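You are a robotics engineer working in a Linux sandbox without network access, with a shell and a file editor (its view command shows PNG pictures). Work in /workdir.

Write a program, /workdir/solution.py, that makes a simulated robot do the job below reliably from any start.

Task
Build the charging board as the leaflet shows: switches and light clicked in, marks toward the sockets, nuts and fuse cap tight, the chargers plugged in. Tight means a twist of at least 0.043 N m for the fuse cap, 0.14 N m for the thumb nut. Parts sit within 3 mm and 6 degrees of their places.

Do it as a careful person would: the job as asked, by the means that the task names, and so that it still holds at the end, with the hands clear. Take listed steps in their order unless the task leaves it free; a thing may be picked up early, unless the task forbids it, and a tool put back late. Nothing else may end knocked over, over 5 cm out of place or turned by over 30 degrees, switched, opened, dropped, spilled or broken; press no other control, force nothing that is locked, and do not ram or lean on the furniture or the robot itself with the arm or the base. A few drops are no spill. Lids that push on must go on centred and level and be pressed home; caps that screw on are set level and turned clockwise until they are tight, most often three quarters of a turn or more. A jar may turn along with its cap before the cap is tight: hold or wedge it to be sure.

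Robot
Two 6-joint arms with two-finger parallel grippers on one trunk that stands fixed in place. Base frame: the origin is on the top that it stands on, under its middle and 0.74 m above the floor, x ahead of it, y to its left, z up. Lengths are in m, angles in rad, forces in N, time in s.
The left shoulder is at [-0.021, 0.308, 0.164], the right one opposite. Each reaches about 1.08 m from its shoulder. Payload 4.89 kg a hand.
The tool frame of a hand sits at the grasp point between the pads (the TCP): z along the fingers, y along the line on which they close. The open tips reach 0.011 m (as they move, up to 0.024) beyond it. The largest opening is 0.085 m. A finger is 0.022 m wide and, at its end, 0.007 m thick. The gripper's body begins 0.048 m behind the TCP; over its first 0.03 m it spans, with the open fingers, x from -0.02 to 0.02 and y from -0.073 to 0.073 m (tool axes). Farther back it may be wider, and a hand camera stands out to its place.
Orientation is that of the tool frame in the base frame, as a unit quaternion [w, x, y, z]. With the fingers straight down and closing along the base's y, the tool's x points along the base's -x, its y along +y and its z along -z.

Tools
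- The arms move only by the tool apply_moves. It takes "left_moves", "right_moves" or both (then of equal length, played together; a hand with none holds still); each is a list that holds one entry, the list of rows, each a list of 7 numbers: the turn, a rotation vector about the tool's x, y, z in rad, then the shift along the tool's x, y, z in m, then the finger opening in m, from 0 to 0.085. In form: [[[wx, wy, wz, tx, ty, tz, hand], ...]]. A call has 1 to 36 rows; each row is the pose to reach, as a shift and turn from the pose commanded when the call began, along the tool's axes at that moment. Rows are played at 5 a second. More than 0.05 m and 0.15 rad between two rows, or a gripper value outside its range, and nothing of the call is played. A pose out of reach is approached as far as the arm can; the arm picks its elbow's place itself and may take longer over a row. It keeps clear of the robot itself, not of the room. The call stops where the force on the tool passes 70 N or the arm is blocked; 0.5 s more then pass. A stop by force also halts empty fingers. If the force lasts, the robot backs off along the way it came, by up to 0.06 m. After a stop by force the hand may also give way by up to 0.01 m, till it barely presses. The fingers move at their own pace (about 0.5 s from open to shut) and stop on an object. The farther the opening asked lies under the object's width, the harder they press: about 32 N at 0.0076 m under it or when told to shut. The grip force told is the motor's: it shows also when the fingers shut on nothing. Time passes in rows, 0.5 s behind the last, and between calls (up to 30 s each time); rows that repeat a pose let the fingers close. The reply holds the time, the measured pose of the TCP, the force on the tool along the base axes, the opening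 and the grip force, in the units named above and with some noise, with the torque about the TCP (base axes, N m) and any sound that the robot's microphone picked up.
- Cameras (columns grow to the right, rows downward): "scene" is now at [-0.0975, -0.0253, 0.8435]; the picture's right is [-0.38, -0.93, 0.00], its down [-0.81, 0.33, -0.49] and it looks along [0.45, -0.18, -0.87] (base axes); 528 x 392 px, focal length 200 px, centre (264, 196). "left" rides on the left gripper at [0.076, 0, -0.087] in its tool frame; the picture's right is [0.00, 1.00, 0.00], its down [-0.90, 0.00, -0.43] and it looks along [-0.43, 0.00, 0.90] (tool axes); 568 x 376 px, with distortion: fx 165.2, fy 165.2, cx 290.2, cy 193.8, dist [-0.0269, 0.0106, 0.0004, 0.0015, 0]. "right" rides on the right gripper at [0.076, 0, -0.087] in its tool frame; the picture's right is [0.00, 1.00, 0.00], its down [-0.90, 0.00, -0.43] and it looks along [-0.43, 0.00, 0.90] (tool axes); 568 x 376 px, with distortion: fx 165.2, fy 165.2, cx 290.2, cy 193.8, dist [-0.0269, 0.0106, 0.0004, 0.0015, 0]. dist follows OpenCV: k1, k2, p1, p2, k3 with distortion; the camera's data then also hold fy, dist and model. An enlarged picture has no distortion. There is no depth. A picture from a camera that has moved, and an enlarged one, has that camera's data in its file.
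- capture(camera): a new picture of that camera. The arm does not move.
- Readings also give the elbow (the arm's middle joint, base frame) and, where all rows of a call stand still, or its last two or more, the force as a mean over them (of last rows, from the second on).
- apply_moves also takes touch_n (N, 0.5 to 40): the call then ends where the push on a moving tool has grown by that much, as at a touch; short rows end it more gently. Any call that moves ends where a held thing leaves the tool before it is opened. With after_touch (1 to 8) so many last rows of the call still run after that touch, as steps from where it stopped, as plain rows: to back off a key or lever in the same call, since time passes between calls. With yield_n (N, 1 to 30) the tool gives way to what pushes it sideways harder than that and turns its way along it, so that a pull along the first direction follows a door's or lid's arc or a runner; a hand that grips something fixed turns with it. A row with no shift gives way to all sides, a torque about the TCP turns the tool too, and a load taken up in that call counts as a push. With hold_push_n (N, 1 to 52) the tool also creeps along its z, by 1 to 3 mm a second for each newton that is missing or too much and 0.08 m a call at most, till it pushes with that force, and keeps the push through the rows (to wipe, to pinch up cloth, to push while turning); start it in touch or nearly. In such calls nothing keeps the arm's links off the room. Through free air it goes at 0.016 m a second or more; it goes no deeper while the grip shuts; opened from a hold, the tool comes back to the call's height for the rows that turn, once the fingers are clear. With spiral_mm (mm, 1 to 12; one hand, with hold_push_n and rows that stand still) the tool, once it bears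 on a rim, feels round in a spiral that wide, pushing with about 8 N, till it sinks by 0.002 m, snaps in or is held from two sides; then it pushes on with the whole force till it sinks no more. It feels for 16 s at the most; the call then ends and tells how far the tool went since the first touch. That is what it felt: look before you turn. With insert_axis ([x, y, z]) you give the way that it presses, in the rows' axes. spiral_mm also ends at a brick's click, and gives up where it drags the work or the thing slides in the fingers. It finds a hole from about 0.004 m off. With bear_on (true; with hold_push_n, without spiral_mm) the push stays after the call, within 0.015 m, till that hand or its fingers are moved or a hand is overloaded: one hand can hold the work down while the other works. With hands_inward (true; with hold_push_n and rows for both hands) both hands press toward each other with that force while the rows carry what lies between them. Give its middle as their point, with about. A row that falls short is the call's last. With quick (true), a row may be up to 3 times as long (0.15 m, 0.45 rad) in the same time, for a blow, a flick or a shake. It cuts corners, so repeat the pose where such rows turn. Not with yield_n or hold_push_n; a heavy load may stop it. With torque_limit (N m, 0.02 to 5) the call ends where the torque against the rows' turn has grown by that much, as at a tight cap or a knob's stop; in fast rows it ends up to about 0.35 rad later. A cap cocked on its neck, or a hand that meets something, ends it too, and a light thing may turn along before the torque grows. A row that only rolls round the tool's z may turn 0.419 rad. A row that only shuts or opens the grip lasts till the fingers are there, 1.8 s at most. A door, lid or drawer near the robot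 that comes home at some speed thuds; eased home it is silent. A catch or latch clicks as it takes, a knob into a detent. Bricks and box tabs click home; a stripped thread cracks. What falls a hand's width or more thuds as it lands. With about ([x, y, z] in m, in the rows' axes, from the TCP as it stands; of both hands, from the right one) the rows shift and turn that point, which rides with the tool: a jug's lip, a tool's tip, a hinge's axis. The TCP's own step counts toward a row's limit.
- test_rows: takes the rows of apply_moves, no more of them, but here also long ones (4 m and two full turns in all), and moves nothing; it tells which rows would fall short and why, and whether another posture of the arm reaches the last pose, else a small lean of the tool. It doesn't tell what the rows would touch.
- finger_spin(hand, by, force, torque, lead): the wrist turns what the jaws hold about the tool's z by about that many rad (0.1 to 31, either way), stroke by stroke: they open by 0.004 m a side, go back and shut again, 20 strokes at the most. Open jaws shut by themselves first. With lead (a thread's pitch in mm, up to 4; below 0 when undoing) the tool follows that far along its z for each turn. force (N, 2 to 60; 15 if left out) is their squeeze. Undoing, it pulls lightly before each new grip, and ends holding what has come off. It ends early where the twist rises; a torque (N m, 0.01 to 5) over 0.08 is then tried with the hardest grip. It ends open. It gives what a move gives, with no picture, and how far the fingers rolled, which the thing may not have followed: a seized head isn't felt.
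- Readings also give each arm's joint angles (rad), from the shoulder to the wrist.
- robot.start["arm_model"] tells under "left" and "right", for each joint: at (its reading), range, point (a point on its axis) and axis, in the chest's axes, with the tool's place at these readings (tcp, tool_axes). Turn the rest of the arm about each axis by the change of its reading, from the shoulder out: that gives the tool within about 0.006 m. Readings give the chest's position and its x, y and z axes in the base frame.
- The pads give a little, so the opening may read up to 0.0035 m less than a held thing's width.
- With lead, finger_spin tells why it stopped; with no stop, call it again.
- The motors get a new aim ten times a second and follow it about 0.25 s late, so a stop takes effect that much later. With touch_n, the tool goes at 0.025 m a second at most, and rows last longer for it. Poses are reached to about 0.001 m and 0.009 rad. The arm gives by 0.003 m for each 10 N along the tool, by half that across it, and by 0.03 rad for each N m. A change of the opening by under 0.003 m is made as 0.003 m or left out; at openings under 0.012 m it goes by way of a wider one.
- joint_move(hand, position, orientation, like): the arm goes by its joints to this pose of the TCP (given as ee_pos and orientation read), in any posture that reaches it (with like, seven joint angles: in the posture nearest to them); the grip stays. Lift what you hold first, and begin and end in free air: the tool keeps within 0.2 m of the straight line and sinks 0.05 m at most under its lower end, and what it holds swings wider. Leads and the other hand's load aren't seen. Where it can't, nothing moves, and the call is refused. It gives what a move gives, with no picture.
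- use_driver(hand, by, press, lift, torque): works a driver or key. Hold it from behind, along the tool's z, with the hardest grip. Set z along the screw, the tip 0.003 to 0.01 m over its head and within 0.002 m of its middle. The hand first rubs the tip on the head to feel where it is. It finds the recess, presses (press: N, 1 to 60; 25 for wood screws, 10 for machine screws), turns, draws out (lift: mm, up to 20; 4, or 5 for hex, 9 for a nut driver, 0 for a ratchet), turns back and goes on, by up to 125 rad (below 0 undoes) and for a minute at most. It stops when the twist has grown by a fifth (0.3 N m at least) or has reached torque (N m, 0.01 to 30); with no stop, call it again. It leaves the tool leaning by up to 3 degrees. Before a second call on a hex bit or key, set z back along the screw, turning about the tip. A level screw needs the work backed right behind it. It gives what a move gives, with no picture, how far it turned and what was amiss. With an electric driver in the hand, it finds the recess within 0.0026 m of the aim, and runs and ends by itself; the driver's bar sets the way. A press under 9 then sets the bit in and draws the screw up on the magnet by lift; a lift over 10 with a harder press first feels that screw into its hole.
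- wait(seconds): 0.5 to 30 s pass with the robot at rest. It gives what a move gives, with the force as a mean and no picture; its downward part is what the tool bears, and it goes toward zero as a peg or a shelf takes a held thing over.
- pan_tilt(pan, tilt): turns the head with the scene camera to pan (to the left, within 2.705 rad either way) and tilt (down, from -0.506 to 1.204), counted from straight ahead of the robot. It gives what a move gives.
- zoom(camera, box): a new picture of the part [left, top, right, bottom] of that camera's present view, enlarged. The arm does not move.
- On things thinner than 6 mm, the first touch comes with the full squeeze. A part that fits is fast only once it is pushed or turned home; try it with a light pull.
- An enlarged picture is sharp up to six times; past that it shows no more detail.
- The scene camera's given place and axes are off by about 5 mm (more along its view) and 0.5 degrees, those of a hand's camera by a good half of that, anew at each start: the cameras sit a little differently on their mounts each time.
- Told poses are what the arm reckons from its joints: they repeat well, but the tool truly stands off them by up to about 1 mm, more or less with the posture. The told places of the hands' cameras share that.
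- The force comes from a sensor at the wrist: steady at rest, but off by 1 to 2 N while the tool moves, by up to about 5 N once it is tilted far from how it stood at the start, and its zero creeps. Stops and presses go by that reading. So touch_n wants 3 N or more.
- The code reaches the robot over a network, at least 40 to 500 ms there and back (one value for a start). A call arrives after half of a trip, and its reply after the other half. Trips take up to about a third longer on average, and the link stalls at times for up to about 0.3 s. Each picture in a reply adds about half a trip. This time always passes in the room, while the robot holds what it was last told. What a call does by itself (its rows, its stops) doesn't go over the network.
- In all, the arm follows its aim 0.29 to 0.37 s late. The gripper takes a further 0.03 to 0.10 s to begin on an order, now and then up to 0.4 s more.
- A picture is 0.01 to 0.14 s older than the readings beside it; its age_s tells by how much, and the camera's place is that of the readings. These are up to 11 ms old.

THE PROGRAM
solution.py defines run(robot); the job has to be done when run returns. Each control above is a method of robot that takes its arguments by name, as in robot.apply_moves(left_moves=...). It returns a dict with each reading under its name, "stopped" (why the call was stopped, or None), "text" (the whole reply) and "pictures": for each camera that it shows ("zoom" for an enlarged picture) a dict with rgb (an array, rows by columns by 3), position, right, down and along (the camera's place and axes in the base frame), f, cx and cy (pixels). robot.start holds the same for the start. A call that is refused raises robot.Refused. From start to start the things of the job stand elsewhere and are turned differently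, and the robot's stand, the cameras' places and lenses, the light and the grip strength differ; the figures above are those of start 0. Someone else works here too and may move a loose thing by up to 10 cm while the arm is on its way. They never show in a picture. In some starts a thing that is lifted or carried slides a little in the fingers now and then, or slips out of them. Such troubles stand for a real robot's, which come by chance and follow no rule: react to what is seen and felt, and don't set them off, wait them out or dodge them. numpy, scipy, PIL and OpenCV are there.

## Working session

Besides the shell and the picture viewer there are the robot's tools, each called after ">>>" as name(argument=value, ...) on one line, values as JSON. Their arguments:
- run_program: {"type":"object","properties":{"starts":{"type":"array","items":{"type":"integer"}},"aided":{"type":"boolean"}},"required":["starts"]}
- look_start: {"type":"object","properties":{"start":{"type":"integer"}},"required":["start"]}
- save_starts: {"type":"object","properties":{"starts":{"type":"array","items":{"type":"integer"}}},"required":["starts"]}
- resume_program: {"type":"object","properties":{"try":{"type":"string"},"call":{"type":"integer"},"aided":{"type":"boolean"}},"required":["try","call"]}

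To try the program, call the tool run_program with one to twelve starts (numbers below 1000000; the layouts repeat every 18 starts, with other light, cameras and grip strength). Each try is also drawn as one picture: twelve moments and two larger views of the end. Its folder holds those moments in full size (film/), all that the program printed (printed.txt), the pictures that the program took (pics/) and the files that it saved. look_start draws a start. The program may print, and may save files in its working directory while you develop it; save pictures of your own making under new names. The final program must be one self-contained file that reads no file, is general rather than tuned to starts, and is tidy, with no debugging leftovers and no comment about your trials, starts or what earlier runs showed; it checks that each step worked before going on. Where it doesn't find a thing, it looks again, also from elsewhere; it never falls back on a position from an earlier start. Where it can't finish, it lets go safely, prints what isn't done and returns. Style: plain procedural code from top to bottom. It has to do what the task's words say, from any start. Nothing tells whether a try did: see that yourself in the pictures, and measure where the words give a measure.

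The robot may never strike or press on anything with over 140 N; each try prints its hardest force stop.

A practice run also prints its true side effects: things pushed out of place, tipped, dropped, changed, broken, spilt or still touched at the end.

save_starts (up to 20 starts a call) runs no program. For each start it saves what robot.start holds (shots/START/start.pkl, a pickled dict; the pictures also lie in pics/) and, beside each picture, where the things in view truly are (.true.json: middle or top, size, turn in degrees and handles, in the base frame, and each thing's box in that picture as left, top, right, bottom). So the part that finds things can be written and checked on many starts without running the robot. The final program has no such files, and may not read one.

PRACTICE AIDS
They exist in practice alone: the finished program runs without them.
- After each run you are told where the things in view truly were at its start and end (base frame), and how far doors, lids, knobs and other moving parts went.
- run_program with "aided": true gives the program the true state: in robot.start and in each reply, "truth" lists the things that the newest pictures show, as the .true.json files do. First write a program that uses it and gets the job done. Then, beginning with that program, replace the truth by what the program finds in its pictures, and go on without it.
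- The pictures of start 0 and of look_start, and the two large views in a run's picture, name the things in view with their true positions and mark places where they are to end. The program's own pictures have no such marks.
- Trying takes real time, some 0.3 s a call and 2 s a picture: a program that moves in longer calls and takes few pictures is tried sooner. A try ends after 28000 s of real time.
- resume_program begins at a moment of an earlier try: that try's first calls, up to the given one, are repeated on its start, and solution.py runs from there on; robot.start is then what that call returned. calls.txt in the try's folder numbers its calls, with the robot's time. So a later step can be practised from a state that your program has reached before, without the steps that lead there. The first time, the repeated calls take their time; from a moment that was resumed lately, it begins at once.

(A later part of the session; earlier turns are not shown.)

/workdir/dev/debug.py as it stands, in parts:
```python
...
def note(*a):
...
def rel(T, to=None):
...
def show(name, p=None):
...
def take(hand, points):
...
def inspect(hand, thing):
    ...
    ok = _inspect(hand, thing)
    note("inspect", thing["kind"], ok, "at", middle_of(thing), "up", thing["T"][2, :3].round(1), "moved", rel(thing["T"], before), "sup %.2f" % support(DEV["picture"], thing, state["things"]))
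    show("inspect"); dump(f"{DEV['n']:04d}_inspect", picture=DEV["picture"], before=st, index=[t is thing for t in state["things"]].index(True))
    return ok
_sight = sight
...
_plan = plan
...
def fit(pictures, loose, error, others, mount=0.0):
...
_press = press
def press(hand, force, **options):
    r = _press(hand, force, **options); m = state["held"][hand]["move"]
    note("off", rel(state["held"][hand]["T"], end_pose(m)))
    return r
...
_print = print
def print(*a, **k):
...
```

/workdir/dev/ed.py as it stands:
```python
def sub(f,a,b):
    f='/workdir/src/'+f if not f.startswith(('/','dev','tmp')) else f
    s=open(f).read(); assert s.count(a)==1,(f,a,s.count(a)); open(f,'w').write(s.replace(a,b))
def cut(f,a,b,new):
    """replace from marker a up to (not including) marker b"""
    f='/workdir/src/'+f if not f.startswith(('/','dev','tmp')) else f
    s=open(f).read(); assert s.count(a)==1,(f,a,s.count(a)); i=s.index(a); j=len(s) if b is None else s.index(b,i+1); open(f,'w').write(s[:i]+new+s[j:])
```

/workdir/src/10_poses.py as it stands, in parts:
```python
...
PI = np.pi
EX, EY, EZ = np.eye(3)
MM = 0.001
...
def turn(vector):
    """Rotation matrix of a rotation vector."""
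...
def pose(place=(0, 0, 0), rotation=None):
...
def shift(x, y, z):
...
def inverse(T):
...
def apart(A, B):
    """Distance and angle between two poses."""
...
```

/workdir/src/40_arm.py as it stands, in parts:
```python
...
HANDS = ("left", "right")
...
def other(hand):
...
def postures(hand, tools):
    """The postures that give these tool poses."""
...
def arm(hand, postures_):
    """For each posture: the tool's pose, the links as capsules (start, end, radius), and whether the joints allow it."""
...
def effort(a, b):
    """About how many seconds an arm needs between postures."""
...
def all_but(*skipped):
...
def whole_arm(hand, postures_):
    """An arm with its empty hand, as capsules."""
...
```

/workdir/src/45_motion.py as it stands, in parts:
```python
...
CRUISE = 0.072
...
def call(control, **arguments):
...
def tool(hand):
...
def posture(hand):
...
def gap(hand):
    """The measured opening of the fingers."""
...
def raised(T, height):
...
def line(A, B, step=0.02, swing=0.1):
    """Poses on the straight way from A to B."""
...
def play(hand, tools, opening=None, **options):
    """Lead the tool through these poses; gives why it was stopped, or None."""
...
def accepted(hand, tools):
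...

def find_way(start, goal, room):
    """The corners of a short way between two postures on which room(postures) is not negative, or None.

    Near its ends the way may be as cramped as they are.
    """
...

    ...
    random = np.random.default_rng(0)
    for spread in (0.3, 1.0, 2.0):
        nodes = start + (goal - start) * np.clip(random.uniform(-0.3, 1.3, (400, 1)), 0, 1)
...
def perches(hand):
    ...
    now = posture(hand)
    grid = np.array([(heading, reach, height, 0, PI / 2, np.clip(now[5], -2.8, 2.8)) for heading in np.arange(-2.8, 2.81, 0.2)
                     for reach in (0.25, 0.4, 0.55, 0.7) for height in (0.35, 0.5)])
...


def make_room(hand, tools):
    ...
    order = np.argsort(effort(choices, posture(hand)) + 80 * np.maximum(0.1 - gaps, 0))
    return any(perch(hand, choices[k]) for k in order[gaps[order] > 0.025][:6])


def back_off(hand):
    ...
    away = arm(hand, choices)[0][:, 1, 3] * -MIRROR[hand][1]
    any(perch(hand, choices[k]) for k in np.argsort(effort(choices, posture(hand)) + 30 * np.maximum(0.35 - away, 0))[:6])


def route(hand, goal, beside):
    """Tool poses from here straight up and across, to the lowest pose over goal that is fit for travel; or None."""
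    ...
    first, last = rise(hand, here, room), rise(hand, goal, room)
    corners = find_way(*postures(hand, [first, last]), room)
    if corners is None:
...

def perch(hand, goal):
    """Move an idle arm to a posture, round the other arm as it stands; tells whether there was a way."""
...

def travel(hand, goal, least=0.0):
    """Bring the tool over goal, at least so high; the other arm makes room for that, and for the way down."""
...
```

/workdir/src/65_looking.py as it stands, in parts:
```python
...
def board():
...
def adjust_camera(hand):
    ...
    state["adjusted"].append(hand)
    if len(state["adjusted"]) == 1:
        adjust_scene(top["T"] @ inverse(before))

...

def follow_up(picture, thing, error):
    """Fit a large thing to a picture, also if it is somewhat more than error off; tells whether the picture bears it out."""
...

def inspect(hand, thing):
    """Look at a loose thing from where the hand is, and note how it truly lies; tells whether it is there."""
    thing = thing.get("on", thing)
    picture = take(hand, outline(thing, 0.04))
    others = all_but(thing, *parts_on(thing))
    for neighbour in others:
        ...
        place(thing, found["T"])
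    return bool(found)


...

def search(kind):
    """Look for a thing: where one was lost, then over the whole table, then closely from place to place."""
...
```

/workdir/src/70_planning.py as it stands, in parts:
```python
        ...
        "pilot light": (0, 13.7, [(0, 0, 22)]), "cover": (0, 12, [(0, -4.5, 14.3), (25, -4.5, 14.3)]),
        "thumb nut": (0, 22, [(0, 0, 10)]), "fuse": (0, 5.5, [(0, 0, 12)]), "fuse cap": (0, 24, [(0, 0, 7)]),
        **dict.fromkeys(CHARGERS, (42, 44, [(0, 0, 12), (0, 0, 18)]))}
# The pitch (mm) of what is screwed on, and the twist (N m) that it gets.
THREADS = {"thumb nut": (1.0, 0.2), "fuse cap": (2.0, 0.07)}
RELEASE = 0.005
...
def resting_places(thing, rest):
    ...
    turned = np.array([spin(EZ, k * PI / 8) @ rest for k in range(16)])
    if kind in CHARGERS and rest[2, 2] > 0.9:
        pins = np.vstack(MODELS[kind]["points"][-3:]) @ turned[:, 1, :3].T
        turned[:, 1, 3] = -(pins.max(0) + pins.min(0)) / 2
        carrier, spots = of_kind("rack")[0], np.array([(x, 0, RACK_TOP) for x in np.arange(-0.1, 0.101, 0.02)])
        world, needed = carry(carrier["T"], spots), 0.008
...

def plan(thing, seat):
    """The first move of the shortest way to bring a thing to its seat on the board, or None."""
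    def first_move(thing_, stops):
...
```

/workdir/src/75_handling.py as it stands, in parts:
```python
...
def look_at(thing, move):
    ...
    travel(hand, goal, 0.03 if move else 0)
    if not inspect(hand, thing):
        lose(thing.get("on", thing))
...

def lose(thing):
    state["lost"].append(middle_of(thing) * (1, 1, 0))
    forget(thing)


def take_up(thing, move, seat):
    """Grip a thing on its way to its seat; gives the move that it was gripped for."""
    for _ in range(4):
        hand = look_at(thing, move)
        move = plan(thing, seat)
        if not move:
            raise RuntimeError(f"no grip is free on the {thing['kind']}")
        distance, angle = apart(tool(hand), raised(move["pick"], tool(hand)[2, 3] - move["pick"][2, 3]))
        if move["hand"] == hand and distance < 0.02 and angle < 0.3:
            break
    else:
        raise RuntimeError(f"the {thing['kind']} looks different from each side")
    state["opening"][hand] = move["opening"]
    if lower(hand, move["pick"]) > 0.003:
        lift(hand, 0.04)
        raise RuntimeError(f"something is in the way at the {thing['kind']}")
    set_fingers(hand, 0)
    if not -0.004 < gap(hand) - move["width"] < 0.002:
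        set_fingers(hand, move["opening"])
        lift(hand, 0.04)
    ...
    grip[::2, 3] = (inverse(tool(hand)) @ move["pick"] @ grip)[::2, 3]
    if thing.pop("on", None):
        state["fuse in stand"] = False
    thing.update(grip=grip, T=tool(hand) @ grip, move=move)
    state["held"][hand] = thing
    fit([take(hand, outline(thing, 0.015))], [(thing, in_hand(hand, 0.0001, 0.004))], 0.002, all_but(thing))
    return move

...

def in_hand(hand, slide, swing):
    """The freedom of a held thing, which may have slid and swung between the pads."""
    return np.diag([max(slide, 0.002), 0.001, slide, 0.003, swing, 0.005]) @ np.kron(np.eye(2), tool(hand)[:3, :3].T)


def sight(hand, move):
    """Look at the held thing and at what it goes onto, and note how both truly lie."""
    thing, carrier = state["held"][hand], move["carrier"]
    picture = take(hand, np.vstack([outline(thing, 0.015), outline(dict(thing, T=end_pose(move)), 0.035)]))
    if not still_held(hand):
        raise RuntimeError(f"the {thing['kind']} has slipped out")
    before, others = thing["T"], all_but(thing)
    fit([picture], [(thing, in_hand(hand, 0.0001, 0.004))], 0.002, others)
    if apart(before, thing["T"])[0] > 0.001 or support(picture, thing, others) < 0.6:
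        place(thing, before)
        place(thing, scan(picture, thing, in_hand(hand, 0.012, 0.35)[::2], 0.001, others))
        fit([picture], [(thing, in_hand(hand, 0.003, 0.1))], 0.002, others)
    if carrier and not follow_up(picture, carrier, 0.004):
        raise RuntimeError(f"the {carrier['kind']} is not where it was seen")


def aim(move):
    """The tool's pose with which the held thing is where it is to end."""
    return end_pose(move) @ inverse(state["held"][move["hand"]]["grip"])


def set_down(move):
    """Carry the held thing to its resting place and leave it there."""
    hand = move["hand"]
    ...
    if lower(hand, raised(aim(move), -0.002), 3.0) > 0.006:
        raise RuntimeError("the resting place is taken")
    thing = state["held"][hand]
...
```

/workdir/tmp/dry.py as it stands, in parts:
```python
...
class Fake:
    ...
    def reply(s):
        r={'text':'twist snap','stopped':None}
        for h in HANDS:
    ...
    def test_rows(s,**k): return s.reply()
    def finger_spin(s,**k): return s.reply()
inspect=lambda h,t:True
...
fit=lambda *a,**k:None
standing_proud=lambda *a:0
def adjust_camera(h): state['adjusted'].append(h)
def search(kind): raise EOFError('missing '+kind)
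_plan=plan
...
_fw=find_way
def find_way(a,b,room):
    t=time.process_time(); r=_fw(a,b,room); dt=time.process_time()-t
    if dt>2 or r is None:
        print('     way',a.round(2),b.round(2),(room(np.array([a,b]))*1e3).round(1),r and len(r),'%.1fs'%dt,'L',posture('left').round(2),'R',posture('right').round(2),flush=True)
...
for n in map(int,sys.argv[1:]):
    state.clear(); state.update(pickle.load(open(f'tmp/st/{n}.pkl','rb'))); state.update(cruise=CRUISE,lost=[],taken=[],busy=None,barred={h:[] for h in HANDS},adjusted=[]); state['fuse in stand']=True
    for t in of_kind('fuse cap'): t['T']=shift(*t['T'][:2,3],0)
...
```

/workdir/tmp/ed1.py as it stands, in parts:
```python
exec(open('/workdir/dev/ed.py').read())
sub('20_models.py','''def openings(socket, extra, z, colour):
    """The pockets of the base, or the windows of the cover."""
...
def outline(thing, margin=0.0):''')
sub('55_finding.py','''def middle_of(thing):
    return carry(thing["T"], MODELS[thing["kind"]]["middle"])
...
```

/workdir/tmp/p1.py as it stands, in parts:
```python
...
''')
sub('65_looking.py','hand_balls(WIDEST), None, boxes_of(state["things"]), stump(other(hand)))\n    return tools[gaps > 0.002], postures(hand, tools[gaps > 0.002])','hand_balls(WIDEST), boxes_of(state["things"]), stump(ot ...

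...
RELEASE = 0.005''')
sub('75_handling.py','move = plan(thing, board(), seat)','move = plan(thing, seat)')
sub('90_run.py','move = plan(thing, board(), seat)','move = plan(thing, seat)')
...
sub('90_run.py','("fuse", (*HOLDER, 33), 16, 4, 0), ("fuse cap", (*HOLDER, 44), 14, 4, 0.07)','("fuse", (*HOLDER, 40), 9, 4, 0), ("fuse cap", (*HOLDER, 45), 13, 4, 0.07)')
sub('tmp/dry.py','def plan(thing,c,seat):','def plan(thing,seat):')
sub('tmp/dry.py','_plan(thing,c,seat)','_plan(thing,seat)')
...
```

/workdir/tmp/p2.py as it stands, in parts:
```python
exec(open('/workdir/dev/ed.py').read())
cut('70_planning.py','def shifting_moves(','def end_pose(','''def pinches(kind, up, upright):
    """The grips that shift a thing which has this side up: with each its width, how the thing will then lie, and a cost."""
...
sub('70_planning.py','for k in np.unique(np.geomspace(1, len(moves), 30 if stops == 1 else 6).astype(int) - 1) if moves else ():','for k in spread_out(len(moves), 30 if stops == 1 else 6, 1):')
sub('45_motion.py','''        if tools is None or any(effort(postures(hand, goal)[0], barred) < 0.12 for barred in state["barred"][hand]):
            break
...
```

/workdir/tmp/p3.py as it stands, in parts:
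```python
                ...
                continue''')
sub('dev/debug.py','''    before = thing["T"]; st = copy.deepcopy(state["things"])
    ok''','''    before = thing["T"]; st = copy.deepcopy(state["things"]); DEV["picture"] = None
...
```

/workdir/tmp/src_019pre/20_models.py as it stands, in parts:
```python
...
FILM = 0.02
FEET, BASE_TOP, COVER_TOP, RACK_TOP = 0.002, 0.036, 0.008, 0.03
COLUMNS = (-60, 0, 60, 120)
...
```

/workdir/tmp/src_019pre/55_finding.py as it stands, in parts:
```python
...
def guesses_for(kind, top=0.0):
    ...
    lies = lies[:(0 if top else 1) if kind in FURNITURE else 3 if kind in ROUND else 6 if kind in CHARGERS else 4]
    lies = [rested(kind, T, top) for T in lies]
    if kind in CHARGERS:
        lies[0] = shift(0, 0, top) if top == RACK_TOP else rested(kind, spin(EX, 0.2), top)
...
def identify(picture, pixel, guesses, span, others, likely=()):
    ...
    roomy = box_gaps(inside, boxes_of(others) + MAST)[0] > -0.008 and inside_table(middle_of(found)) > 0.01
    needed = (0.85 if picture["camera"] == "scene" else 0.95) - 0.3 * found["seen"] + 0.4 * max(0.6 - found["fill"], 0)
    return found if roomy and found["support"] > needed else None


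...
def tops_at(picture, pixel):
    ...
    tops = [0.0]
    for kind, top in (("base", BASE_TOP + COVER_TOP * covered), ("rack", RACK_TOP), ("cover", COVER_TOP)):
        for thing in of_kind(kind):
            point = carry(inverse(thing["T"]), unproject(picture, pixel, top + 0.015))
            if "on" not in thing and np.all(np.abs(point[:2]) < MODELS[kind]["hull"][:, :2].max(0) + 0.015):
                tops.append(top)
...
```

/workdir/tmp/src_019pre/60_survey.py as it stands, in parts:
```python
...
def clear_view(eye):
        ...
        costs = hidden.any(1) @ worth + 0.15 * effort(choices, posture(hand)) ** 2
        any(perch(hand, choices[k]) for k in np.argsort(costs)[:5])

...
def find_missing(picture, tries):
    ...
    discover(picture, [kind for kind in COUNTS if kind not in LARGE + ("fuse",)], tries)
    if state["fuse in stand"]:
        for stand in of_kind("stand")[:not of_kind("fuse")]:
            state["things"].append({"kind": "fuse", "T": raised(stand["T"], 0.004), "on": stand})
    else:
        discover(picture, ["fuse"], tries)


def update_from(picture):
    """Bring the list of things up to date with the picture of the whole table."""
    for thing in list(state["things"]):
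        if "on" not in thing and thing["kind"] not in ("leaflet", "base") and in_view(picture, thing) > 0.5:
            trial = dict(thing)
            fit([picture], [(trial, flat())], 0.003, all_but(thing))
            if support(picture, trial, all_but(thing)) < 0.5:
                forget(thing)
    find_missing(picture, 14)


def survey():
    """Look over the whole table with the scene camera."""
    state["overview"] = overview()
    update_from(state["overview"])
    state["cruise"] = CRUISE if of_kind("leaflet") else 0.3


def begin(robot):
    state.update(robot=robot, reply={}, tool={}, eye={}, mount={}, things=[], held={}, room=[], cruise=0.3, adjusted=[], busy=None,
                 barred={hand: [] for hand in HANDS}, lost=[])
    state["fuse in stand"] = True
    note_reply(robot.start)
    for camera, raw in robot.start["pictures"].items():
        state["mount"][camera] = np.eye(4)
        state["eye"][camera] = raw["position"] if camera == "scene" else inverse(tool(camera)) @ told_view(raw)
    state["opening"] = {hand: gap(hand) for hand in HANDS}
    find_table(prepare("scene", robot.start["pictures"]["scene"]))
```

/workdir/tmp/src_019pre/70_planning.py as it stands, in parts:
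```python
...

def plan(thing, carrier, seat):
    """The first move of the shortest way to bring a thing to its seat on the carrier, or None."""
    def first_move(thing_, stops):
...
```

```bash
cd /workdir && cp -r src tmp/src_020pre && cat dev/off.py && cat tmp/t21.py && ls runs/*/ | grep -c inspect.pkl; grep -h "inspect fuse " runs/01[5-8]*/log.txt | head -20 | cut -c1-200
```

```text
# offline helpers: exec the sources
import glob,pickle,sys,time,json,types
for _f in sorted(glob.glob('/workdir/src/*.py')): exec(compile(open(_f).read(),_f,'exec'))
np.set_printoptions(precision=4, suppress=True, linewidth=170)
def start(i):
    r=types.SimpleNamespace(start=pickle.load(open(f'/workdir/shots/{i}/start.pkl','rb'))); begin(r); return r
def sv(f,im): cv2.imwrite(f,np.clip(im,0,255).astype(np.uint8)[...,::-1])
def tiles(ims,n):
    H=max(i.shape[0] for i in ims); W=max(i.shape[1] for i in ims)
    ims=[np.pad(np.clip(i,0,255).astype(np.uint8),((0,H-i.shape[0]),(0,W-i.shape[1]),(0,0))) for i in ims]
    ims=ims+[0*ims[0]]*(-len(ims)%n)
    return np.vstack([np.hstack(ims[i:i+n]) for i in range(0,len(ims),n)])
def restore(f):
    d=pickle.load(open(f,'rb')); state.clear(); state.update(d['state'])
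    for k,v in d.items():
        if isinstance(v,dict) and 'rgb' in v:
            v['rgb']=cv2.imdecode(v['rgb'],-1); v['robot']=cv2.imdecode(v['robot'],-1).astype(np.float32)/5000
            v['root']=cv2.GaussianBlur(np.sqrt(v['rgb'].astype(np.float32)),(0,0),0.9); v.pop('tones',None); v.pop('grain',None)
    return d
def draw(p,things=None,scale=1,label=True):
    im=cv2.resize(np.clip(p['rgb'],0,255).astype(np.uint8),None,fx=scale,fy=scale,interpolation=cv2.INTER_CUBIC)
    for t in (state['things'] if things is None else things):
        P,Tn,st=visible_edges(p,t,state["things"],most=1500)
        if not len(P): continue
        for (u,v),s in zip(project(p,carry(t['T'],P)),st):
            cv2.circle(im,(int(round((u+.5)*scale-.5)),int(round((v+.5)*scale-.5))),0,(0,255,0) if np.linalg.norm(s)>1.5 else (255,0,255),-1)
        if label:
            u,v=project(p,middle_of(t))*scale
            cv2.putText(im,t['kind'][:7],(int(u)-15,int(v)+int(32*scale)),0,0.4,(255,255,0))
    return im
NAMES={'charging board base':'base','socket module':'socket','board cover':'cover','phone charger':'charger'}
def true_things(i):
    seen={}
    for f in glob.glob(f'/workdir/shots/{i%18}/pics/*.true.json'):
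        for t in json.load(open(f))['things']: seen[(t['name'],tuple(t['centre']))]=t
    return list(seen.values())
def draw_support(p,thing,scale=1):
    im=cv2.resize(np.clip(p['rgb'],0,255).astype(np.uint8),None,fx=scale,fy=scale,interpolation=cv2.INTER_CUBIC)
    edges=visible_edges(p,thing,all_but(thing)); clear=np.linalg.norm(edges[2],axis=1)>2.5
    if not len(clear): return im
    sc=p["f"]/np.linalg.norm(thing["T"][:3,3]-view(p)[:3,3]); allowed=max(1.0,max(0.5*MM,0.007*MODELS[thing["kind"]]["radius"])*sc)
    _,o,s=find_edges(p,thing['T'],edges,np.ceil(2*allowed))
    for (u,v),c,a,b in zip(project(p,carry(thing['T'],edges[0])),clear,o,s):
        col=(120,120,255) if not c else (0,255,0) if abs(a)<allowed and b>0.2 else (255,255,0) if b>0.2 else (255,0,0)
        cv2.circle(im,(int(round((u+.5)*scale-.5)),int(round((v+.5)*scale-.5))),1,col,-1)
    return im
def crop(im,p,thing,scale=1,m=25):
    px=project(p,outline(thing))*scale; a=np.maximum(px.min(0)-m,0).astype(int); b=(px.max(0)+m).astype(int); return im[a[1]:b[1],a[0]:b[0]]
# inspect benchmark against truth; args: stride offset mode(plain|wrong)
exec(open('/workdir/dev/off.py').read())
import os
cv2.setNumThreads(1)
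stride,off,mode=int(sys.argv[1]),int(sys.argv[2]),sys.argv[3]
fs=sys.argv[4:] or sorted(glob.glob(os.environ.get('G','runs/018*')+'/*inspect.pkl'))
def true_yaw(t):
    R=t['T'][:3,:3]; return np.degrees(np.arctan2(R[1,0],R[0,0]) if abs(R[2,2])>.9 else np.arctan2(-R[1,2],-R[0,2]))
seen=set(); bad=[]; n=0; T=0; rng=np.random.default_rng(0); ims=[]
for f in fs[off::stride]:
    d=restore(f)
    if 'index' not in d: continue
    p=d['picture']; k=d['index']
    if len(d['before'])!=len(state['things']): continue
    state['things']=d['before']; th=state['things'][k]; th=th.get('on',th); p['robot']=robot_depth(p)
    key=(f[:16],th['kind'],tuple((middle_of(th)/0.01).round()),tuple((view(p)[:3,3]/0.02).round()))
    if key in seen: continue
    seen.add(key)
    name={'base':'charging board base','socket':'socket module','cover':'board cover','white charger':'phone charger','black charger':'phone charger'}.get(th['kind'],th['kind'])
    c=[x for x in d['truth'] if x['name']==name]
    x=min(c,key=lambda x:np.linalg.norm(x['centre']-middle_of(th))) if c else None
    if not c or np.linalg.norm(x["centre"]-middle_of(th))>.3 and th["kind"] in CHARGERS: continue
    dist=np.linalg.norm(x['centre']-middle_of(th))
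    if mode=='wrong' and th['kind'] not in FURNITURE:
        g=guesses_for(th['kind']); g=g[rng.integers(len(g))]; th['T']=shift(*((middle_of(th)-middle_of(g))[:2]+rng.normal(size=2)*.005),0)@g['T']
    take=lambda *a:p
    t=time.process_time(); ok=inspect(p['camera'],th); T+=time.process_time()-t; n+=1
    x=min(c,key=lambda x:np.linalg.norm(x['centre']-middle_of(th)))
    err=np.linalg.norm(x['centre']-middle_of(th)); tilt=np.degrees(np.arccos(th['T'][2,2].clip(-1,1))); dy=(true_yaw(th)-x['yaw']+180)%360-180
    good=ok and err<0.0035 and abs(tilt-x['tilt'])<5 and (x["tilt"]>5 or th["kind"] in ROUND or abs(dy)<3) and support(p,th,all_but(th))>.72
    if (dist<0.02 and not good) or (ok and not good):
        print(f,th['kind'],ok,'dist %.0f err %.1f tilt %.0f/%d dyaw %.0f'%(dist*1e3,err*1e3,tilt,x['tilt'],dy),'sup %.2f'%support(p,th,all_but(th)),flush=True); bad.append(f); ims.append(draw(p,label=False))
print('n',n,'bad',len(bad),'cpu %.2f'%(T/max(n,1)))
if ims: sv(f'tmp/a{off}.png',tiles([cv2.resize(i,None,fx=.7,fy=.7,interpolation=cv2.INTER_AREA) for i in ims[:20]],4))
370
    inspect fuse False at [0.2365 0.1658 0.0165] up [0. 0. 1.] moved [-1.1  -0.33  0.  ] rot [0.   0.   0.05] sup 0.85
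    inspect fuse cap True at [0.1703 0.2975 0.0095] up [-0.  0. -1.] moved [-0.39 -0.95  0.  ] rot [ 0.  -0.   6.2] sup 1.00
    inspect fuse False at [ 0.7164 -0.4562  0.0165] up [0. 0. 1.] moved [0. 0. 0.] rot [0. 0. 0.] sup 0.05
    inspect fuse True at [ 0.5224 -0.5041  0.0165] up [0. 0. 1.] moved [-0.03  0.29  0.  ] rot [ 0.    0.   -0.29] sup 0.86
    inspect fuse cap False at [ 0.6041 -0.3519  0.0095] up [0. 0. 1.] moved [0. 0. 0.] rot [0. 0. 0.] sup 0.06
    inspect fuse cap True at [ 0.6463 -0.3946  0.0095] up [0. 0. 1.] moved [ 0.42 -0.48 -0.  ] rot [ 0.  0. 19.] sup 0.88
    inspect fuse cap True at [ 0.2605 -0.1204  0.0095] up [0. 0. 1.] moved [ 0.45 -0.36 -0.  ] rot [ 0.    0.   -4.56] sup 0.94
    inspect fuse True at [ 0.5389 -0.5146  0.0165] up [0. 0. 1.] moved [ 0.05 -1.23  0.  ] rot [ 0.    0.   -0.24] sup 0.80
    inspect fuse True at [ 0.5442 -0.5169  0.0125] up [0. 0. 1.] moved [ -8.75  -1.62 -20.51] rot [ 4.36 36.72 12.75] sup 0.81
    inspect fuse True at [ 0.546  -0.5179  0.0125] up [0. 0. 1.] moved [ 1.89 -1.04  0.  ] rot [  0.     0.   -12.18] sup 0.75
    inspect fuse True at [ 0.5463 -0.5171  0.0125] up [0. 0. 1.] moved [0.07 0.9  0.  ] rot [0.   0.   0.72] sup 0.77
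    inspect fuse True at [ 0.5398 -0.5163  0.0125] up [0. 0. 1.] moved [-6.57 -0.51  0.  ] rot [ 0.    0.   -0.22] sup 0.83
    inspect fuse True at [ 0.5459 -0.517   0.0125] up [0. 0. 1.] moved [ 6.13  0.52 -0.  ] rot [ 0.    0.   11.98] sup 0.77
    inspect fuse True at [ 0.5462 -0.5178  0.0125] up [0. 0. 1.] moved [ 0.35 -0.77  0.  ] rot [  0.    0.  -11.8] sup 0.67
    inspect fuse True at [ 0.5464 -0.5171  0.0125] up [0. 0. 1.] moved [0.05 0.65 0.  ] rot [ 0.    0.   -3.76] sup 0.73
    inspect fuse True at [ 0.5465 -0.5171  0.0125] up [0. 0. 1.] moved [0.1  0.02 0.  ] rot [0.   0.   2.88] sup 0.79
    inspect fuse True at [ 0.5462 -0.5172  0.0125] up [0. 0. 1.] moved [-0.29 -0.11  0.  ] rot [0.   0.   0.47] sup 0.77
    inspect fuse True at [ 0.5464 -0.517   0.0125] up [0. 0. 1.] moved [0.17 0.2  0.  ] rot [ 0.    0.   -0.09] sup 0.75
    inspect fuse True at [ 0.5463 -0.5175  0.0125] up [0. 0. 1.] moved [ 0.01 -0.49  0.  ] rot [ 0.    0.   12.56] sup 0.79
    inspect fuse True at [ 0.5468 -0.5165  0.0125] up [0. 0. 1.] moved [ 0.47  1.03 -0.  ] rot [0.   0.   7.25] sup 0.68
```

```bash
cd /workdir && cat > src/80_fitting.py <<'EOF'


# ---------------------------------------------------------------- fitting parts to the board

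# For each part: how high over its seat it is clear of the board (mm), how high it stands once it has entered (mm),
# and the push (N) that takes it home.
FITS = {"socket": (18, 0, 8), "main switch": (18, 13.5, 25), "small switch": (18, 13.5, 25), "pilot light": (18, 13, 22),
        "cover": (18, 0, 8), "thumb nut": (10, 5.8, 4), "fuse": (9, 0, 4), "fuse cap": (13, 4.5, 4),
        **dict.fromkeys(CHARGERS, (22, 12.5, 30))}
CLICKING = ("main switch", "small switch", "pilot light") + CHARGERS
FUSE_DROP = 0.008


def height_left(move):
    """How far the held thing stands above its seat."""
    return tool(move["hand"])[2, 3] - aim(move)[2, 3]


def press(move, force, **options):
    """Push the held thing straight down, and note if it clicks."""
    hand = move["hand"]
    play(hand, [tool(hand)] * 10, hold_push_n=force, insert_axis=(-tool(hand)[2, :3]).tolist(), **options)
    move["clicked"] = move.get("clicked") or "snap" in state["reply"]["text"]


def enter(move, clear, entered):
    """Line the held thing up over its seat and feel it in."""
    hand = move["hand"]
    travel(hand, raised(aim(move), clear + 0.01))
    sight(hand, move)
    for spiral in (3, 4, 5):
        lower(hand, raised(aim(move), clear + 0.003))
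        sight(hand, move)
        if apart(state["held"][hand]["grip"], move["grip"])[1] > 0.17:
            raise RuntimeError("it has swung in the fingers")
        lower(hand, raised(aim(move), -0.003), 4.0)
        if entered + 0.002 < height_left(move) < clear + 0.003:
            press(move, 8, spiral_mm=spiral)
        if height_left(move) < entered + 0.002 and still_held(hand):
            return
        play(hand, line(tool(hand), raised(tool(hand), max(clear + 0.004 - height_left(move), 0.004))))
    raise RuntimeError("it does not go in")


def tighten(move, entered, pitch, lead, torque):
    """Screw the held thing down, the fingers centred on its thread; tells whether it came tight at the thread's end."""
    hand, home = move["hand"], end_pose(move) @ inverse(move["grip"])
    for _ in range(6):
        upright = turn(np.cross(EZ, tool(hand)[:3, 2])) @ tool(hand)[:3, :3]
        centred = pose(home[:3, 3] + max(entered - lead * MM * move.get("turns", 0), 0) * EZ, upright)
        distance, angle = apart(tool(hand), centred)
        if distance > 0.001 or angle > 0.025:
            set_fingers(hand, move["width"] + 0.01)
            play(hand, [centred] * 2)
        reply = call("finger_spin", hand=hand, by=12.0, force=20.0, torque=torque, lead=lead)
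        state["opening"][hand] = gap(hand)
        move["turns"] = move.get("turns", 0) + float(re.search(r"rolled: (-?[\d.]+)", reply["text"])[1]) / (2 * PI)
        if reply["stopped"]:
            return "rose to the torque" in reply["text"] and move["turns"] * pitch * MM > 0.6 * entered
    return False


def standing_proud(hand, thing, seat):
    """Look at a part on the board: how far its highest point is over its place, or None if it is not seen there."""
    base = board()
    play(hand, line(tool(hand), raised(tool(hand), 0.01)) * 3, 0.06)
    place(thing, base["T"] @ seat)
    picture = take(hand, outline(thing, 0.03))
    follow_up(picture, base, 0.002)
    place(thing, base["T"] @ seat)
    trial = dict(thing, T=scan(picture, thing, np.array([[0, 0, 0.016, 0, 0, 0]]), 0.0005, all_but(thing)))
    fit([picture], [(trial, np.diag([0.0003, 0.0003, 0.005, 0.01, 0.01, 0.01]))], 0.002, all_but(thing))
    if support(picture, trial, all_but(thing)) < 0.5:
        return None
    return (outline(trial) - outline(thing))[:, 2].max()


def grip_again(thing, move, height):
    """Take hold of a part that stands this high over its seat."""
    hand = move["hand"]
    state["opening"][hand] = move["width"] + RELEASE
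    lower(hand, raised(end_pose(move) @ inverse(move["grip"]), height))
    set_fingers(hand, 0)
    thing["grip"], state["held"][hand] = move["grip"], thing


def fit_in(move):
    """Bring the held thing to its seat and push or screw it home; tells whether it is felt, heard or seen to be there."""
    hand = move["hand"]
    thing = state["held"][hand]
    kind = thing["kind"]
    clear, entered, force = np.array(FITS[kind]) * (MM, MM, 1)
    enter(move, clear, entered)
    for harder in (1, 1.3, 1.6):
        press(move, force * harder)
        left = max(height_left(move), 0)
        felt = tighten(move, entered, *THREADS[kind]) if kind in THREADS else move["clicked"] if kind in CLICKING else left < 0.002
        let_go(hand, RELEASE)
        proud = standing_proud(hand, thing, raised(move["target"], -FUSE_DROP * (kind == "fuse")))
        seen = proud is not None and proud < 0.002
        if felt and (seen or proud is None or kind == "fuse") or harder == 1.6:
            break
        grip_again(thing, move, left if proud is None else max(proud, 0))
    thing["on"] = board()
    return felt or (seen and kind not in THREADS)
EOF
cat > src/90_run.py <<'EOF'


# ---------------------------------------------------------------- the job

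# The leaflet's steps: each part and where the hand leaves it on the base (mm).
STEPS = [("socket", (x, 33, 18)) for x in COLUMNS] + [("main switch", (-112, -37, 18))]
STEPS += [("small switch", (x, -37, 18)) for x in COLUMNS] + [("pilot light", (-157, -45, 18)), ("cover", (0, 0, 36))]
STEPS += [("thumb nut", (x, y, 44)) for x, y in STUDS] + [("fuse", (*HOLDER, 40)), ("fuse cap", (*HOLDER, 45))]
STEPS += [(kind, (x, 33, 48)) for kind, x in zip(CHARGERS + CHARGERS[::-1], COLUMNS)]


def attempt(action, *arguments):
    """What the action gives; or None if it runs into trouble, and the hands are then emptied."""
    try:
        return action(*arguments)
    except (RuntimeError, state["robot"].Refused) as trouble:
        print(f"  trouble: {trouble}")
        for hand in list(state["held"]):
            put_back(hand)
        return None


def choose(kind, seat):
    """The loose thing of this kind to take next, and its first move if one is free."""
    things = sorted(loose(kind), key=lambda thing: thing.get("tries", 0) + np.linalg.norm(thing["T"][:3, 3] - board()["T"][:3, 3]))
    for thing in things:
        move = plan(thing, seat)
        if move:
            return thing, move
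    return things[0], None


def bring_home(kind, seat):
    """Find such a part, turn it upright if need be, and fit it; tells whether it is in its seat."""
    if kind in CHARGERS:
        search("rack")
    if not search(kind):
        return False
    thing, move = choose(kind, seat)
    thing["tries"] = thing.get("tries", 0) + 1
    for _ in range(4):
        move = take_up(thing, move, seat)
        if move["final"]:
            return fit_in(move)
        set_down(move)
        move = plan(thing, seat)
    raise RuntimeError(f"the {kind} does not come upright")


def do_step(kind, seat):
    """Fit one part, looking over the table anew if that keeps going wrong; tells whether it worked."""
    print(f"{kind} at {seat[:2]} mm")
    for tries in range(10):
        if tries % 3 == 0:
            state["barred"] = {hand: [] for hand in HANDS}
        if tries % 3 == 2:
            attempt(survey)
        outcome = attempt(bring_home, kind, shift(*MM * np.array(seat)))
        if outcome is not None:
            return outcome
    return False


def run(robot):
    begin(robot)
    left = list(STEPS)
    if search("base"):
        while left and do_step(*left[0]):
            left.pop(0)
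    for hand in HANDS:
        attempt(back_off, hand)
    print("not done: " + ", ".join(kind for kind, _ in left) if left else "the board is built")
EOF
python - <<'EOF'
exec(open('/workdir/dev/ed.py').read())
# threads
sub('70_planning.py','''# The pitch (mm) of what is screwed on, and the twist (N m) that it gets.
THREADS = {"thumb nut": (1.0, 0.2), "fuse cap": (2.0, 0.07)}''','''# What is screwed on: its pitch (mm), how far the hand follows it each turn (mm), and the twist (N m) that it gets.
THREADS = {"thumb nut": (1.0, 0.5, 0.2), "fuse cap": (2.0, 2.0, 0.07)}''')
sub('70_planning.py','''    if kind in CHARGERS and rest[2, 2] > 0.9:
''','''    if kind in CHARGERS and rest[2, 2] > 0.9:
        if not of_kind("rack"):
            return None, np.zeros((0, 4, 4))
''')
# perches and ways
sub('45_motion.py','def find_way(start, goal, room):','def find_way(start, goal, room, spreads):')
sub('45_motion.py','''    Near its ends the way may be as cramped as they are.''','''    Near its ends the way may be as cramped as they are. Detours are sought as far out as spreads says.''')
sub('45_motion.py','for spread in (0.3, 1.0, 2.0):','for spread in spreads:')
sub('45_motion.py','np.arange(-2.8, 2.81, 0.2)','np.arange(-2.8, 1.21, 0.2)')
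sub('45_motion.py','return any(perch(hand, choices[k]) for k in order[gaps[order] > 0.025][:6])','return perch(hand, choices[order[gaps[order] > 0.025]])')
sub('45_motion.py','any(perch(hand, choices[k]) for k in np.argsort(effort(choices, posture(hand)) + 30 * np.maximum(0.35 - away, 0))[:6])','perch(hand, choices[np.argsort(effort(choices, posture(hand)) + 30 * np.maximum(0.35 - away, 0))])')
sub('60_survey.py','any(perch(hand, choices[k]) for k in np.argsort(costs)[:5])','perch(hand, choices[np.argsort(costs)])')
sub('45_motion.py','def route(hand, goal, beside):','def route(hand, goal, beside, spreads=(0.3, 1.0, 2.0)):')
sub('45_motion.py','find_way(*postures(hand, [first, last]), room)','find_way(*postures(hand, [first, last]), room, spreads)')
cut('45_motion.py','def perch(hand, goal):','def travel(','''def perch(hand, goals):
    """Move an idle arm to one of the first of these postures, round the other arm as it stands; tells whether there was a way."""
    beside = whole_arm(other(hand), posture(other(hand)))
    for spreads, count in (((), 2), ((0.5,), 2), ((), 15), ((1.0, 2.0), 2)):
        for goal in arm(hand, goals[:count])[0]:
            tools = route(hand, goal, beside, spreads)
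            if tools and accepted(hand, tools):
                follow(hand, tools)
                return True
    return False


''')
# finding
sub('55_finding.py','''    needed = (0.85 if picture["camera"] == "scene" else 0.95) - 0.3 * found["seen"] + 0.4 * max(0.6 - found["fill"], 0)
    return found if roomy and found["support"] > needed else None
''','''    if picture["camera"] == "scene":
        needed = 0.85 + max(0.8 - found["fill"], 0) + refuted(found)
    else:
        needed = 0.95 + 0.4 * max(0.6 - found["fill"], 0)
    return found if roomy and found["support"] > needed - 0.3 * found["seen"] else None


def refuted(thing):
    """Whether a close look has shown that no such thing is at this place."""
    return any(gone["kind"] == thing["kind"] and np.linalg.norm((middle_of(gone) - middle_of(thing))[:2]) < 0.015 for gone in state["gone"])
''')
sub('55_finding.py','''    lies = [rested(kind, T, top) for T in lies]
''','''    lies = [rested(kind, T, top) for T in (lies[2:] if kind == "fuse" else lies)]
''')
sub('55_finding.py','''("cover", COVER_TOP)):''','''("cover", COVER_TOP), ("stand", STAND_TOP)):''')
sub('20_models.py','FEET, BASE_TOP, COVER_TOP, RACK_TOP = 0.002, 0.036, 0.008, 0.03','FEET, BASE_TOP, COVER_TOP, RACK_TOP, STAND_TOP = 0.002, 0.036, 0.008, 0.03, 0.013')
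sub('55_finding.py','''            if "on" not in thing and np.all(np.abs(point[:2]) < MODELS[kind]["hull"][:, :2].max(0) + 0.015):''','''            if "on" not in thing and np.all(np.abs(point[:2]) < MODELS[kind]["hull"][:, :2].max(0) + 0.5 * top):''')
cut('60_survey.py','''    if state["fuse in stand"]:''','def begin(','''    for stand in of_kind("stand")[:not of_kind("fuse")]:
        fuse = {"kind": "fuse", "T": raised(stand["T"], 0.004), "on": stand}
        if not refuted(fuse) if picture["camera"] == "scene" else support(picture, fuse, state["things"]) > 0.7:
            state["things"].append(fuse)
    discover(picture, ["fuse"], 4)


def update_from(picture):
    """Bring the list of things up to date with the picture of the whole table."""
    for base in of_kind("base"):
        follow_up(picture, base, 0.003, 0.12, 0.6)
    for thing in list(state["things"]):
        if "on" not in thing and thing["kind"] not in ("leaflet", "base") and in_view(picture, thing) > 0.5:
            trial = dict(thing)
            fit([picture], [(trial, flat())], 0.003, all_but(thing))
            if support(picture, trial, all_but(thing)) < 0.5:
                forget(thing)
    find_missing(picture, 14)


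def hidden(points):
    """Which of these points the last overview did not show."""
    return pixels_at(state["overview"]["robot"], project(state["overview"], points)[None])[0] < 8.9


def survey():
    """Look over the whole table with the scene camera; while something is missing, hidden spots count as taken."""
    state["overview"] = overview()
    update_from(state["overview"])
    state["cruise"] = CRUISE if of_kind("leaflet") else 0.3
    spots = table_spots(0.04, 0.07)
    state["taken"] = list(spots[hidden(spots)]) if len(state["things"]) < sum(COUNTS.values()) else []


''')
sub('60_survey.py','''lost=[])
    state["fuse in stand"] = True
''','''lost=[], gone=[], taken=[])
''')
cut('65_looking.py','def follow_up(','def inspect(','''def follow_up(picture, thing, error, slide=0.03, swing=0.15):
    """Fit a large thing to a picture, from error off or else from slide and swing off; tells whether the picture bears it out."""
    before = thing["T"]
    for far in (False, True):
        if far:
            error = max(error, slide / 20)
            place(thing, scan(picture, thing, flat(slide, swing), error / 2, state["things"]))
        fit([picture], [(thing, flat())], error, state["things"])
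        if support(picture, thing, state["things"]) > 0.6:
            return True
        place(thing, before)
    return False


''')
sub('65_looking.py','''    if len(state["adjusted"]) == 1:
''','''    if len(state["adjusted"]) == 1 and apart(top["T"], before)[0] < 0.025:
''')
sub('65_looking.py','''    """Look at a loose thing from where the hand is, and note how it truly lies; tells whether it is there."""
    thing = thing.get("on", thing)
    picture = take(hand, outline(thing, 0.04))
''','''    """Look at a loose thing from where the hand is, and note how it truly lies; gives the picture, or None if it is not there."""
    picture = take(hand, outline(thing, 0.04))
''')
sub('65_looking.py','''    return bool(found)
''','''    return found and picture
''')
cut('65_looking.py','def search(kind):',None,'''def lose(thing):
    """Strike a thing off the list, and keep in mind where to look for it."""
    state["lost"].append(thing)
    forget(thing)


def search(kind):
    """Look for all that was lost where it was lost; and if no loose thing of this kind is known, over the whole table,
    then closely from place to place. Tells whether one is known."""
    while state["lost"]:
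        thing = state["lost"].pop()
        if len(of_kind(thing["kind"])) < COUNTS[thing["kind"]]:
            attempt(go_and_look, middle_of(thing) * (1, 1, 0))
    for _ in range(2):
        if not loose(kind) and attempt(survey):
            break
    if not loose(kind) and "overview" in state:
        spots = table_spots(0.16, 0.05)
        middle = np.mean([thing["T"][:3, 3] for thing in state["things"]] or spots, axis=0)
        for point in spots[np.argsort(np.linalg.norm(spots - middle, axis=1) - 0.25 * hidden(spots))][:24]:
            if not loose(kind):
                attempt(go_and_look, point)
    return bool(loose(kind))
''')
sub('65_looking.py','''    for _ in range(2):
        if not loose(kind) and attempt(survey):
            break
''','''    for _ in range(2):
        if not loose(kind):
            attempt(survey)
''')
cut('75_handling.py','''    if not inspect(hand, thing):''','def take_up(','''    picture = inspect(hand, thing.get("on", thing))
    if not picture or ("on" in thing and support(picture, thing, state["things"]) < 0.5):
        missed = thing if picture else thing.get("on", thing)
        state["gone"].append(missed)
        lose(missed)
        find_missing(wide_view(hand), 6)
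        raise RuntimeError(f"the {thing['kind']} is not where it was seen")
    return hand


''')
sub('75_handling.py','''    if thing.pop("on", None):
        state["fuse in stand"] = False
''','''    if thing.pop("on", None):
        state["gone"].append(dict(thing))
''')
sub('75_handling.py','''    fit([take(hand, outline(thing, 0.015))], [(thing, in_hand(hand, 0.0001, 0.004))], 0.002, all_but(thing))
''','''    fit([take(hand, outline(thing, 0.015))], [(thing, in_hand(hand, 0.0001, 0.004))], 0.002, all_but(thing))
''')
cut('75_handling.py','def in_hand(','def aim(','''def in_hand(hand, slide, swing):
    """The freedom of a held thing, which may have slid and swung between the pads; the fuse shows too little of that."""
    freedom = np.diag([max(slide, 0.002), 0.001, slide, 0.003, swing, 0.005]) @ np.kron(np.eye(2), tool(hand)[:3, :3].T)
    return freedom[1:2] if state["held"][hand]["kind"] == "fuse" else freedom


def sight(hand, move):
    """Look at the held thing and at what it goes onto, and note how both truly lie."""
    thing, carrier = state["held"][hand], move["carrier"]
    picture = take(hand, np.vstack([outline(thing, 0.015), outline(dict(thing, T=end_pose(move)), 0.035)]))
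    if not still_held(hand):
        raise RuntimeError(f"the {thing['kind']} has slipped out")
    before, others = thing["T"], all_but(thing)
    fit([picture], [(thing, in_hand(hand, 0.0001, 0.004))], 0.002, others)
    unslid, borne_out = thing["T"], support(picture, thing, others)
    if thing["kind"] != "fuse" and (apart(before, unslid)[0] > 0.001 or borne_out < 0.6):
        place(thing, before)
        place(thing, scan(picture, thing, in_hand(hand, 0.012, 0.35)[::2], 0.001, others))
        fit([picture], [(thing, in_hand(hand, 0.003, 0.1))], 0.002, others)
        if support(picture, thing, others) < borne_out + 0.05:
            place(thing, unslid)
    if carrier and not follow_up(picture, carrier, 0.004):
        if carrier is not board():
            lose(carrier)
        raise RuntimeError(f"the {carrier['kind']} is not where it was seen")


''')
sub('75_handling.py','''        raise RuntimeError("the resting place is taken")''','''        state["taken"].append(end_pose(move)[:3, 3])
        raise RuntimeError("the resting place is taken")''')
sub('dev/debug.py','''def plan(thing, carrier, seat):
    t = time.process_time(); m = _plan(thing, carrier, seat)''','''def plan(thing, seat):
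    t = time.process_time(); m = _plan(thing, seat)''')
sub('dev/debug.py','''def press(hand, force, **options):
    r = _press(hand, force, **options); m = state["held"][hand]["move"]
    note("off", rel(state["held"][hand]["T"], end_pose(m)))''','''def press(m, force, **options):
    r = _press(m, force, **options)
    note("off", rel(state["held"][m["hand"]]["T"], end_pose(m)))''')
sub('dev/debug.py','note("inspect", thing["kind"], ok,','note("inspect", thing["kind"], bool(ok),')
sub('dev/debug.py','index=[t is thing for t in state["things"]].index(True))\n    return ok','index=[t is thing for t in state["things"]].index(True))\n    return ok')
EOF
sed -i 's/"thumb nut": (0, 22, \[(0, 0, 10)\])/"thumb nut": (0, 22, [(0, 0, 10.5)])/' src/70_planning.py; cat tmp/t3.py; cat tmp/ovs.txt | tr '\n' ' '
```

```text
exec(open('/workdir/dev/off.py').read())
cv2.setNumThreads(1)
_id=identify
def identify(picture,pixel,guesses,span,others):
    r=_id(picture,pixel,guesses,span,others)
    if r is None: rej.append(pixel)
    return r
for f in sys.argv[1:]:
    d=restore(f); p=d["picture"]; rej=[]; state["things"]=[]; state["fuse in stand"]=True; p["robot"]=robot_depth(p); n=int(f.split('_start')[1].split('/')[0])%18
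    if not isinstance(state['table'],tuple):
        raw=dict(rgb=cv2.resize(p['rgb'],None,fx=1/3,fy=1/3,interpolation=cv2.INTER_AREA),f=p['f']/3,cx=(p['centre'][0]+.5)/3,cy=(p['centre'][1]+.5)/3,position=p['told'][:3,3],right=p['told'][:3,0],down=p['told'][:3,1],along=p['told'][:3,2]); find_table(prepare('scene',raw))
    t=time.time(); update_from(p)
    print(n,'%.1f'%(time.time()-t),'rej',len(rej),'missing',{k:COUNTS[k]-len(of_kind(k)) for k in COUNTS if len(of_kind(k))<COUNTS[k]},flush=True)
    pickle.dump(dict(state),open(f'/workdir/tmp/st/{n}.pkl','wb'))
    tr=true_things(n)+(d.get('truth') or [])
    for t in state['things']:
        if t['kind']=='fuse': continue
        c=[x for x in tr if NAMES.get(x['name'],x['name']) in t['kind'] and (t['kind'] not in CHARGERS or np.linalg.norm(x['centre']-middle_of(t))<0.05) and x['name']!='fuse']
        x=min(c,key=lambda x:np.linalg.norm(x['centre']-middle_of(t))) if c else None
        R=t['T'][:3,:3]; yaw=np.degrees(np.arctan2(R[1,0],R[0,0]) if abs(R[2,2])>.9 else np.arctan2(-R[1,2],-R[0,2]))
        odd=(t['support']<0.7 and t['kind'] not in LARGE) or t['fill']<1.2 or (x is not None and (np.linalg.norm(middle_of(t)-x['centre'])>0.025 or abs(np.degrees(np.arccos(R[2,2]))-x['tilt'])>5 or (x['tilt']==0 and t['kind'] not in ROUND and abs((yaw-x['yaw']+180)%360-180)>5))) or (x is None and t['kind'] in CHARGERS and R[2,0]<.9) or (t['kind']=='small switch' and R[2,0]<.9)
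        if odd or len(sys.argv)<3: print('  %-14s'%t['kind'],middle_of(t),'up',R[2].round().astype(int),'score %.1f fill %.2f seen %.2f sup %.2f'%(t['score']*1e4,t['fill'],t['seen'],t['support']), '' if x is None else 'err %s dyaw %.0f tilt %s'%(((middle_of(t)-x['centre'])*1e3).round(),(yaw-x['yaw']+180)%360-180,x['tilt']))
    im=draw(p)
    for q in rej: cv2.circle(im,(int(q[0]),int(q[1])),6,(255,0,0),2)
    sv(f'/workdir/tmp/st/{n}.jpg',im)
runs/018_start0/0012_survey.pkl runs/010_start11/overview.pkl runs/010_start5/overview.pkl runs/010_start7/overview.pkl runs/010_start8/overview.pkl runs/010_start9/overview.pkl runs/017_start19/overview.pkl runs/017_start20/overview.pkl runs/017_start21/overview.pkl runs/017_start22/overview.pkl runs/017_start24/overview.pkl runs/017_start28/overview.pkl runs/017_start30/overview.pkl runs/017_start31/overview.pkl runs/017_start32/overview.pkl runs/017_start33/overview.pkl runs/017_start34/overview.pkl runs/017_start35/overview.pkl 
```

```bash
cd /workdir && export OMP_NUM_THREADS=1 OPENBLAS_NUM_THREADS=1 && python - <<'EOF'
exec(open('/workdir/dev/ed.py').read())
sub('tmp/dry.py',"'text':'twist snap'","'text':'snap'")
sub('tmp/dry.py',"def finger_spin(s,**k): return s.reply()","def finger_spin(s,**k): return dict(s.reply(),stopped='x',text='rose to the torque fingers rolled: 40.0')")
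sub('tmp/dry.py',"standing_proud=lambda *a:0","def standing_proud(h,t,seat): place(t,board()['T']@seat); return 0\nsupport=lambda *a:1\nsurvey=lambda:None\n_print=print\ndef print(*a,**k):\n    if ' at (' not in str(a[0]): _print(*a,**k)")
sub('tmp/dry.py',"def search(kind): raise EOFError('missing '+kind)","def search(kind): return bool(loose(kind))")
sub('tmp/dry.py',"def find_way(a,b,room):\n    t=time.process_time(); r=_fw(a,b,room); dt=time.process_time()-t\n    if dt>2 or r is None:","def find_way(a,b,room,sp):\n    t=time.process_time(); r=_fw(a,b,room,sp); dt=time.process_time()-t\n    if dt>2 or (r is None and len(sp)>2):")
sub('tmp/dry.py',"taken=[],","taken=[],gone=[],")
sub('tmp/t3.py','state["fuse in stand"]=True;','state["gone"]=[];')
sub('tmp/t3.py','def identify(picture,pixel,guesses,span,others):','def identify(picture,pixel,guesses,span,others):')
EOF
(python tmp/t3.py $(cat tmp/ovs.txt | head -9) > tmp/t3a.txt 2>&1 &  python tmp/t3.py $(cat tmp/ovs.txt | tail -9) > tmp/t3b.txt 2>&1; wait); cat tmp/t3a.txt tmp/t3b.txt | cut -c1-200
```

```text
0 33.6 rej 7 missing {}
11 29.9 rej 4 missing {}
5 32.6 rej 7 missing {}
  black charger  [ 0.5493 -0.6958  0.0359] up [0 0 1] score 9.5 fill 1.28 seen 0.97 sup 0.78 
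7 36.4 rej 8 missing {}
  black charger  [ 0.5945 -0.5938  0.0359] up [0 0 1] score 9.6 fill 1.14 seen 0.96 sup 0.86 
8 33.2 rej 3 missing {}
9 39.3 rej 14 missing {'socket': 1, 'main switch': 1}
  white charger  [0.1045 0.1304 0.0359] up [0 0 1] score 15.7 fill 1.59 seen 1.00 sup 1.00 
1 31.1 rej 4 missing {}
  black charger  [ 0.5706 -0.6339  0.0359] up [0 0 1] score 19.2 fill 1.85 seen 1.00 sup 0.90 
2 31.1 rej 4 missing {}
3 27.0 rej 3 missing {}
4 31.2 rej 4 missing {}
6 29.6 rej 3 missing {}
  small switch   [ 0.1965 -0.4506  0.011 ] up [1 0 0] score 2.7 fill 2.24 seen 0.97 sup 0.69 err [-13.   7.   0.] dyaw -25 tilt 90
10 30.5 rej 3 missing {}
12 31.2 rej 6 missing {}
13 30.9 rej 3 missing {}
14 33.7 rej 4 missing {}
  pilot light    [0.2142 0.5095 0.0069] up [1 0 0] score 0.1 fill 2.00 seen 0.88 sup 0.61 err [-436.  242.   -0.] dyaw 98 tilt 90
  white charger  [0.0739 0.1594 0.0359] up [0 0 1] score 13.8 fill 1.56 seen 1.00 sup 0.97 
15 27.8 rej 2 missing {}
16 30.5 rej 6 missing {}
  stand          [0.1554 0.2181 0.0065] up [0 0 1] score 14.6 fill 3.69 seen 1.00 sup 0.66 
17 32.9 rej 3 missing {}
```

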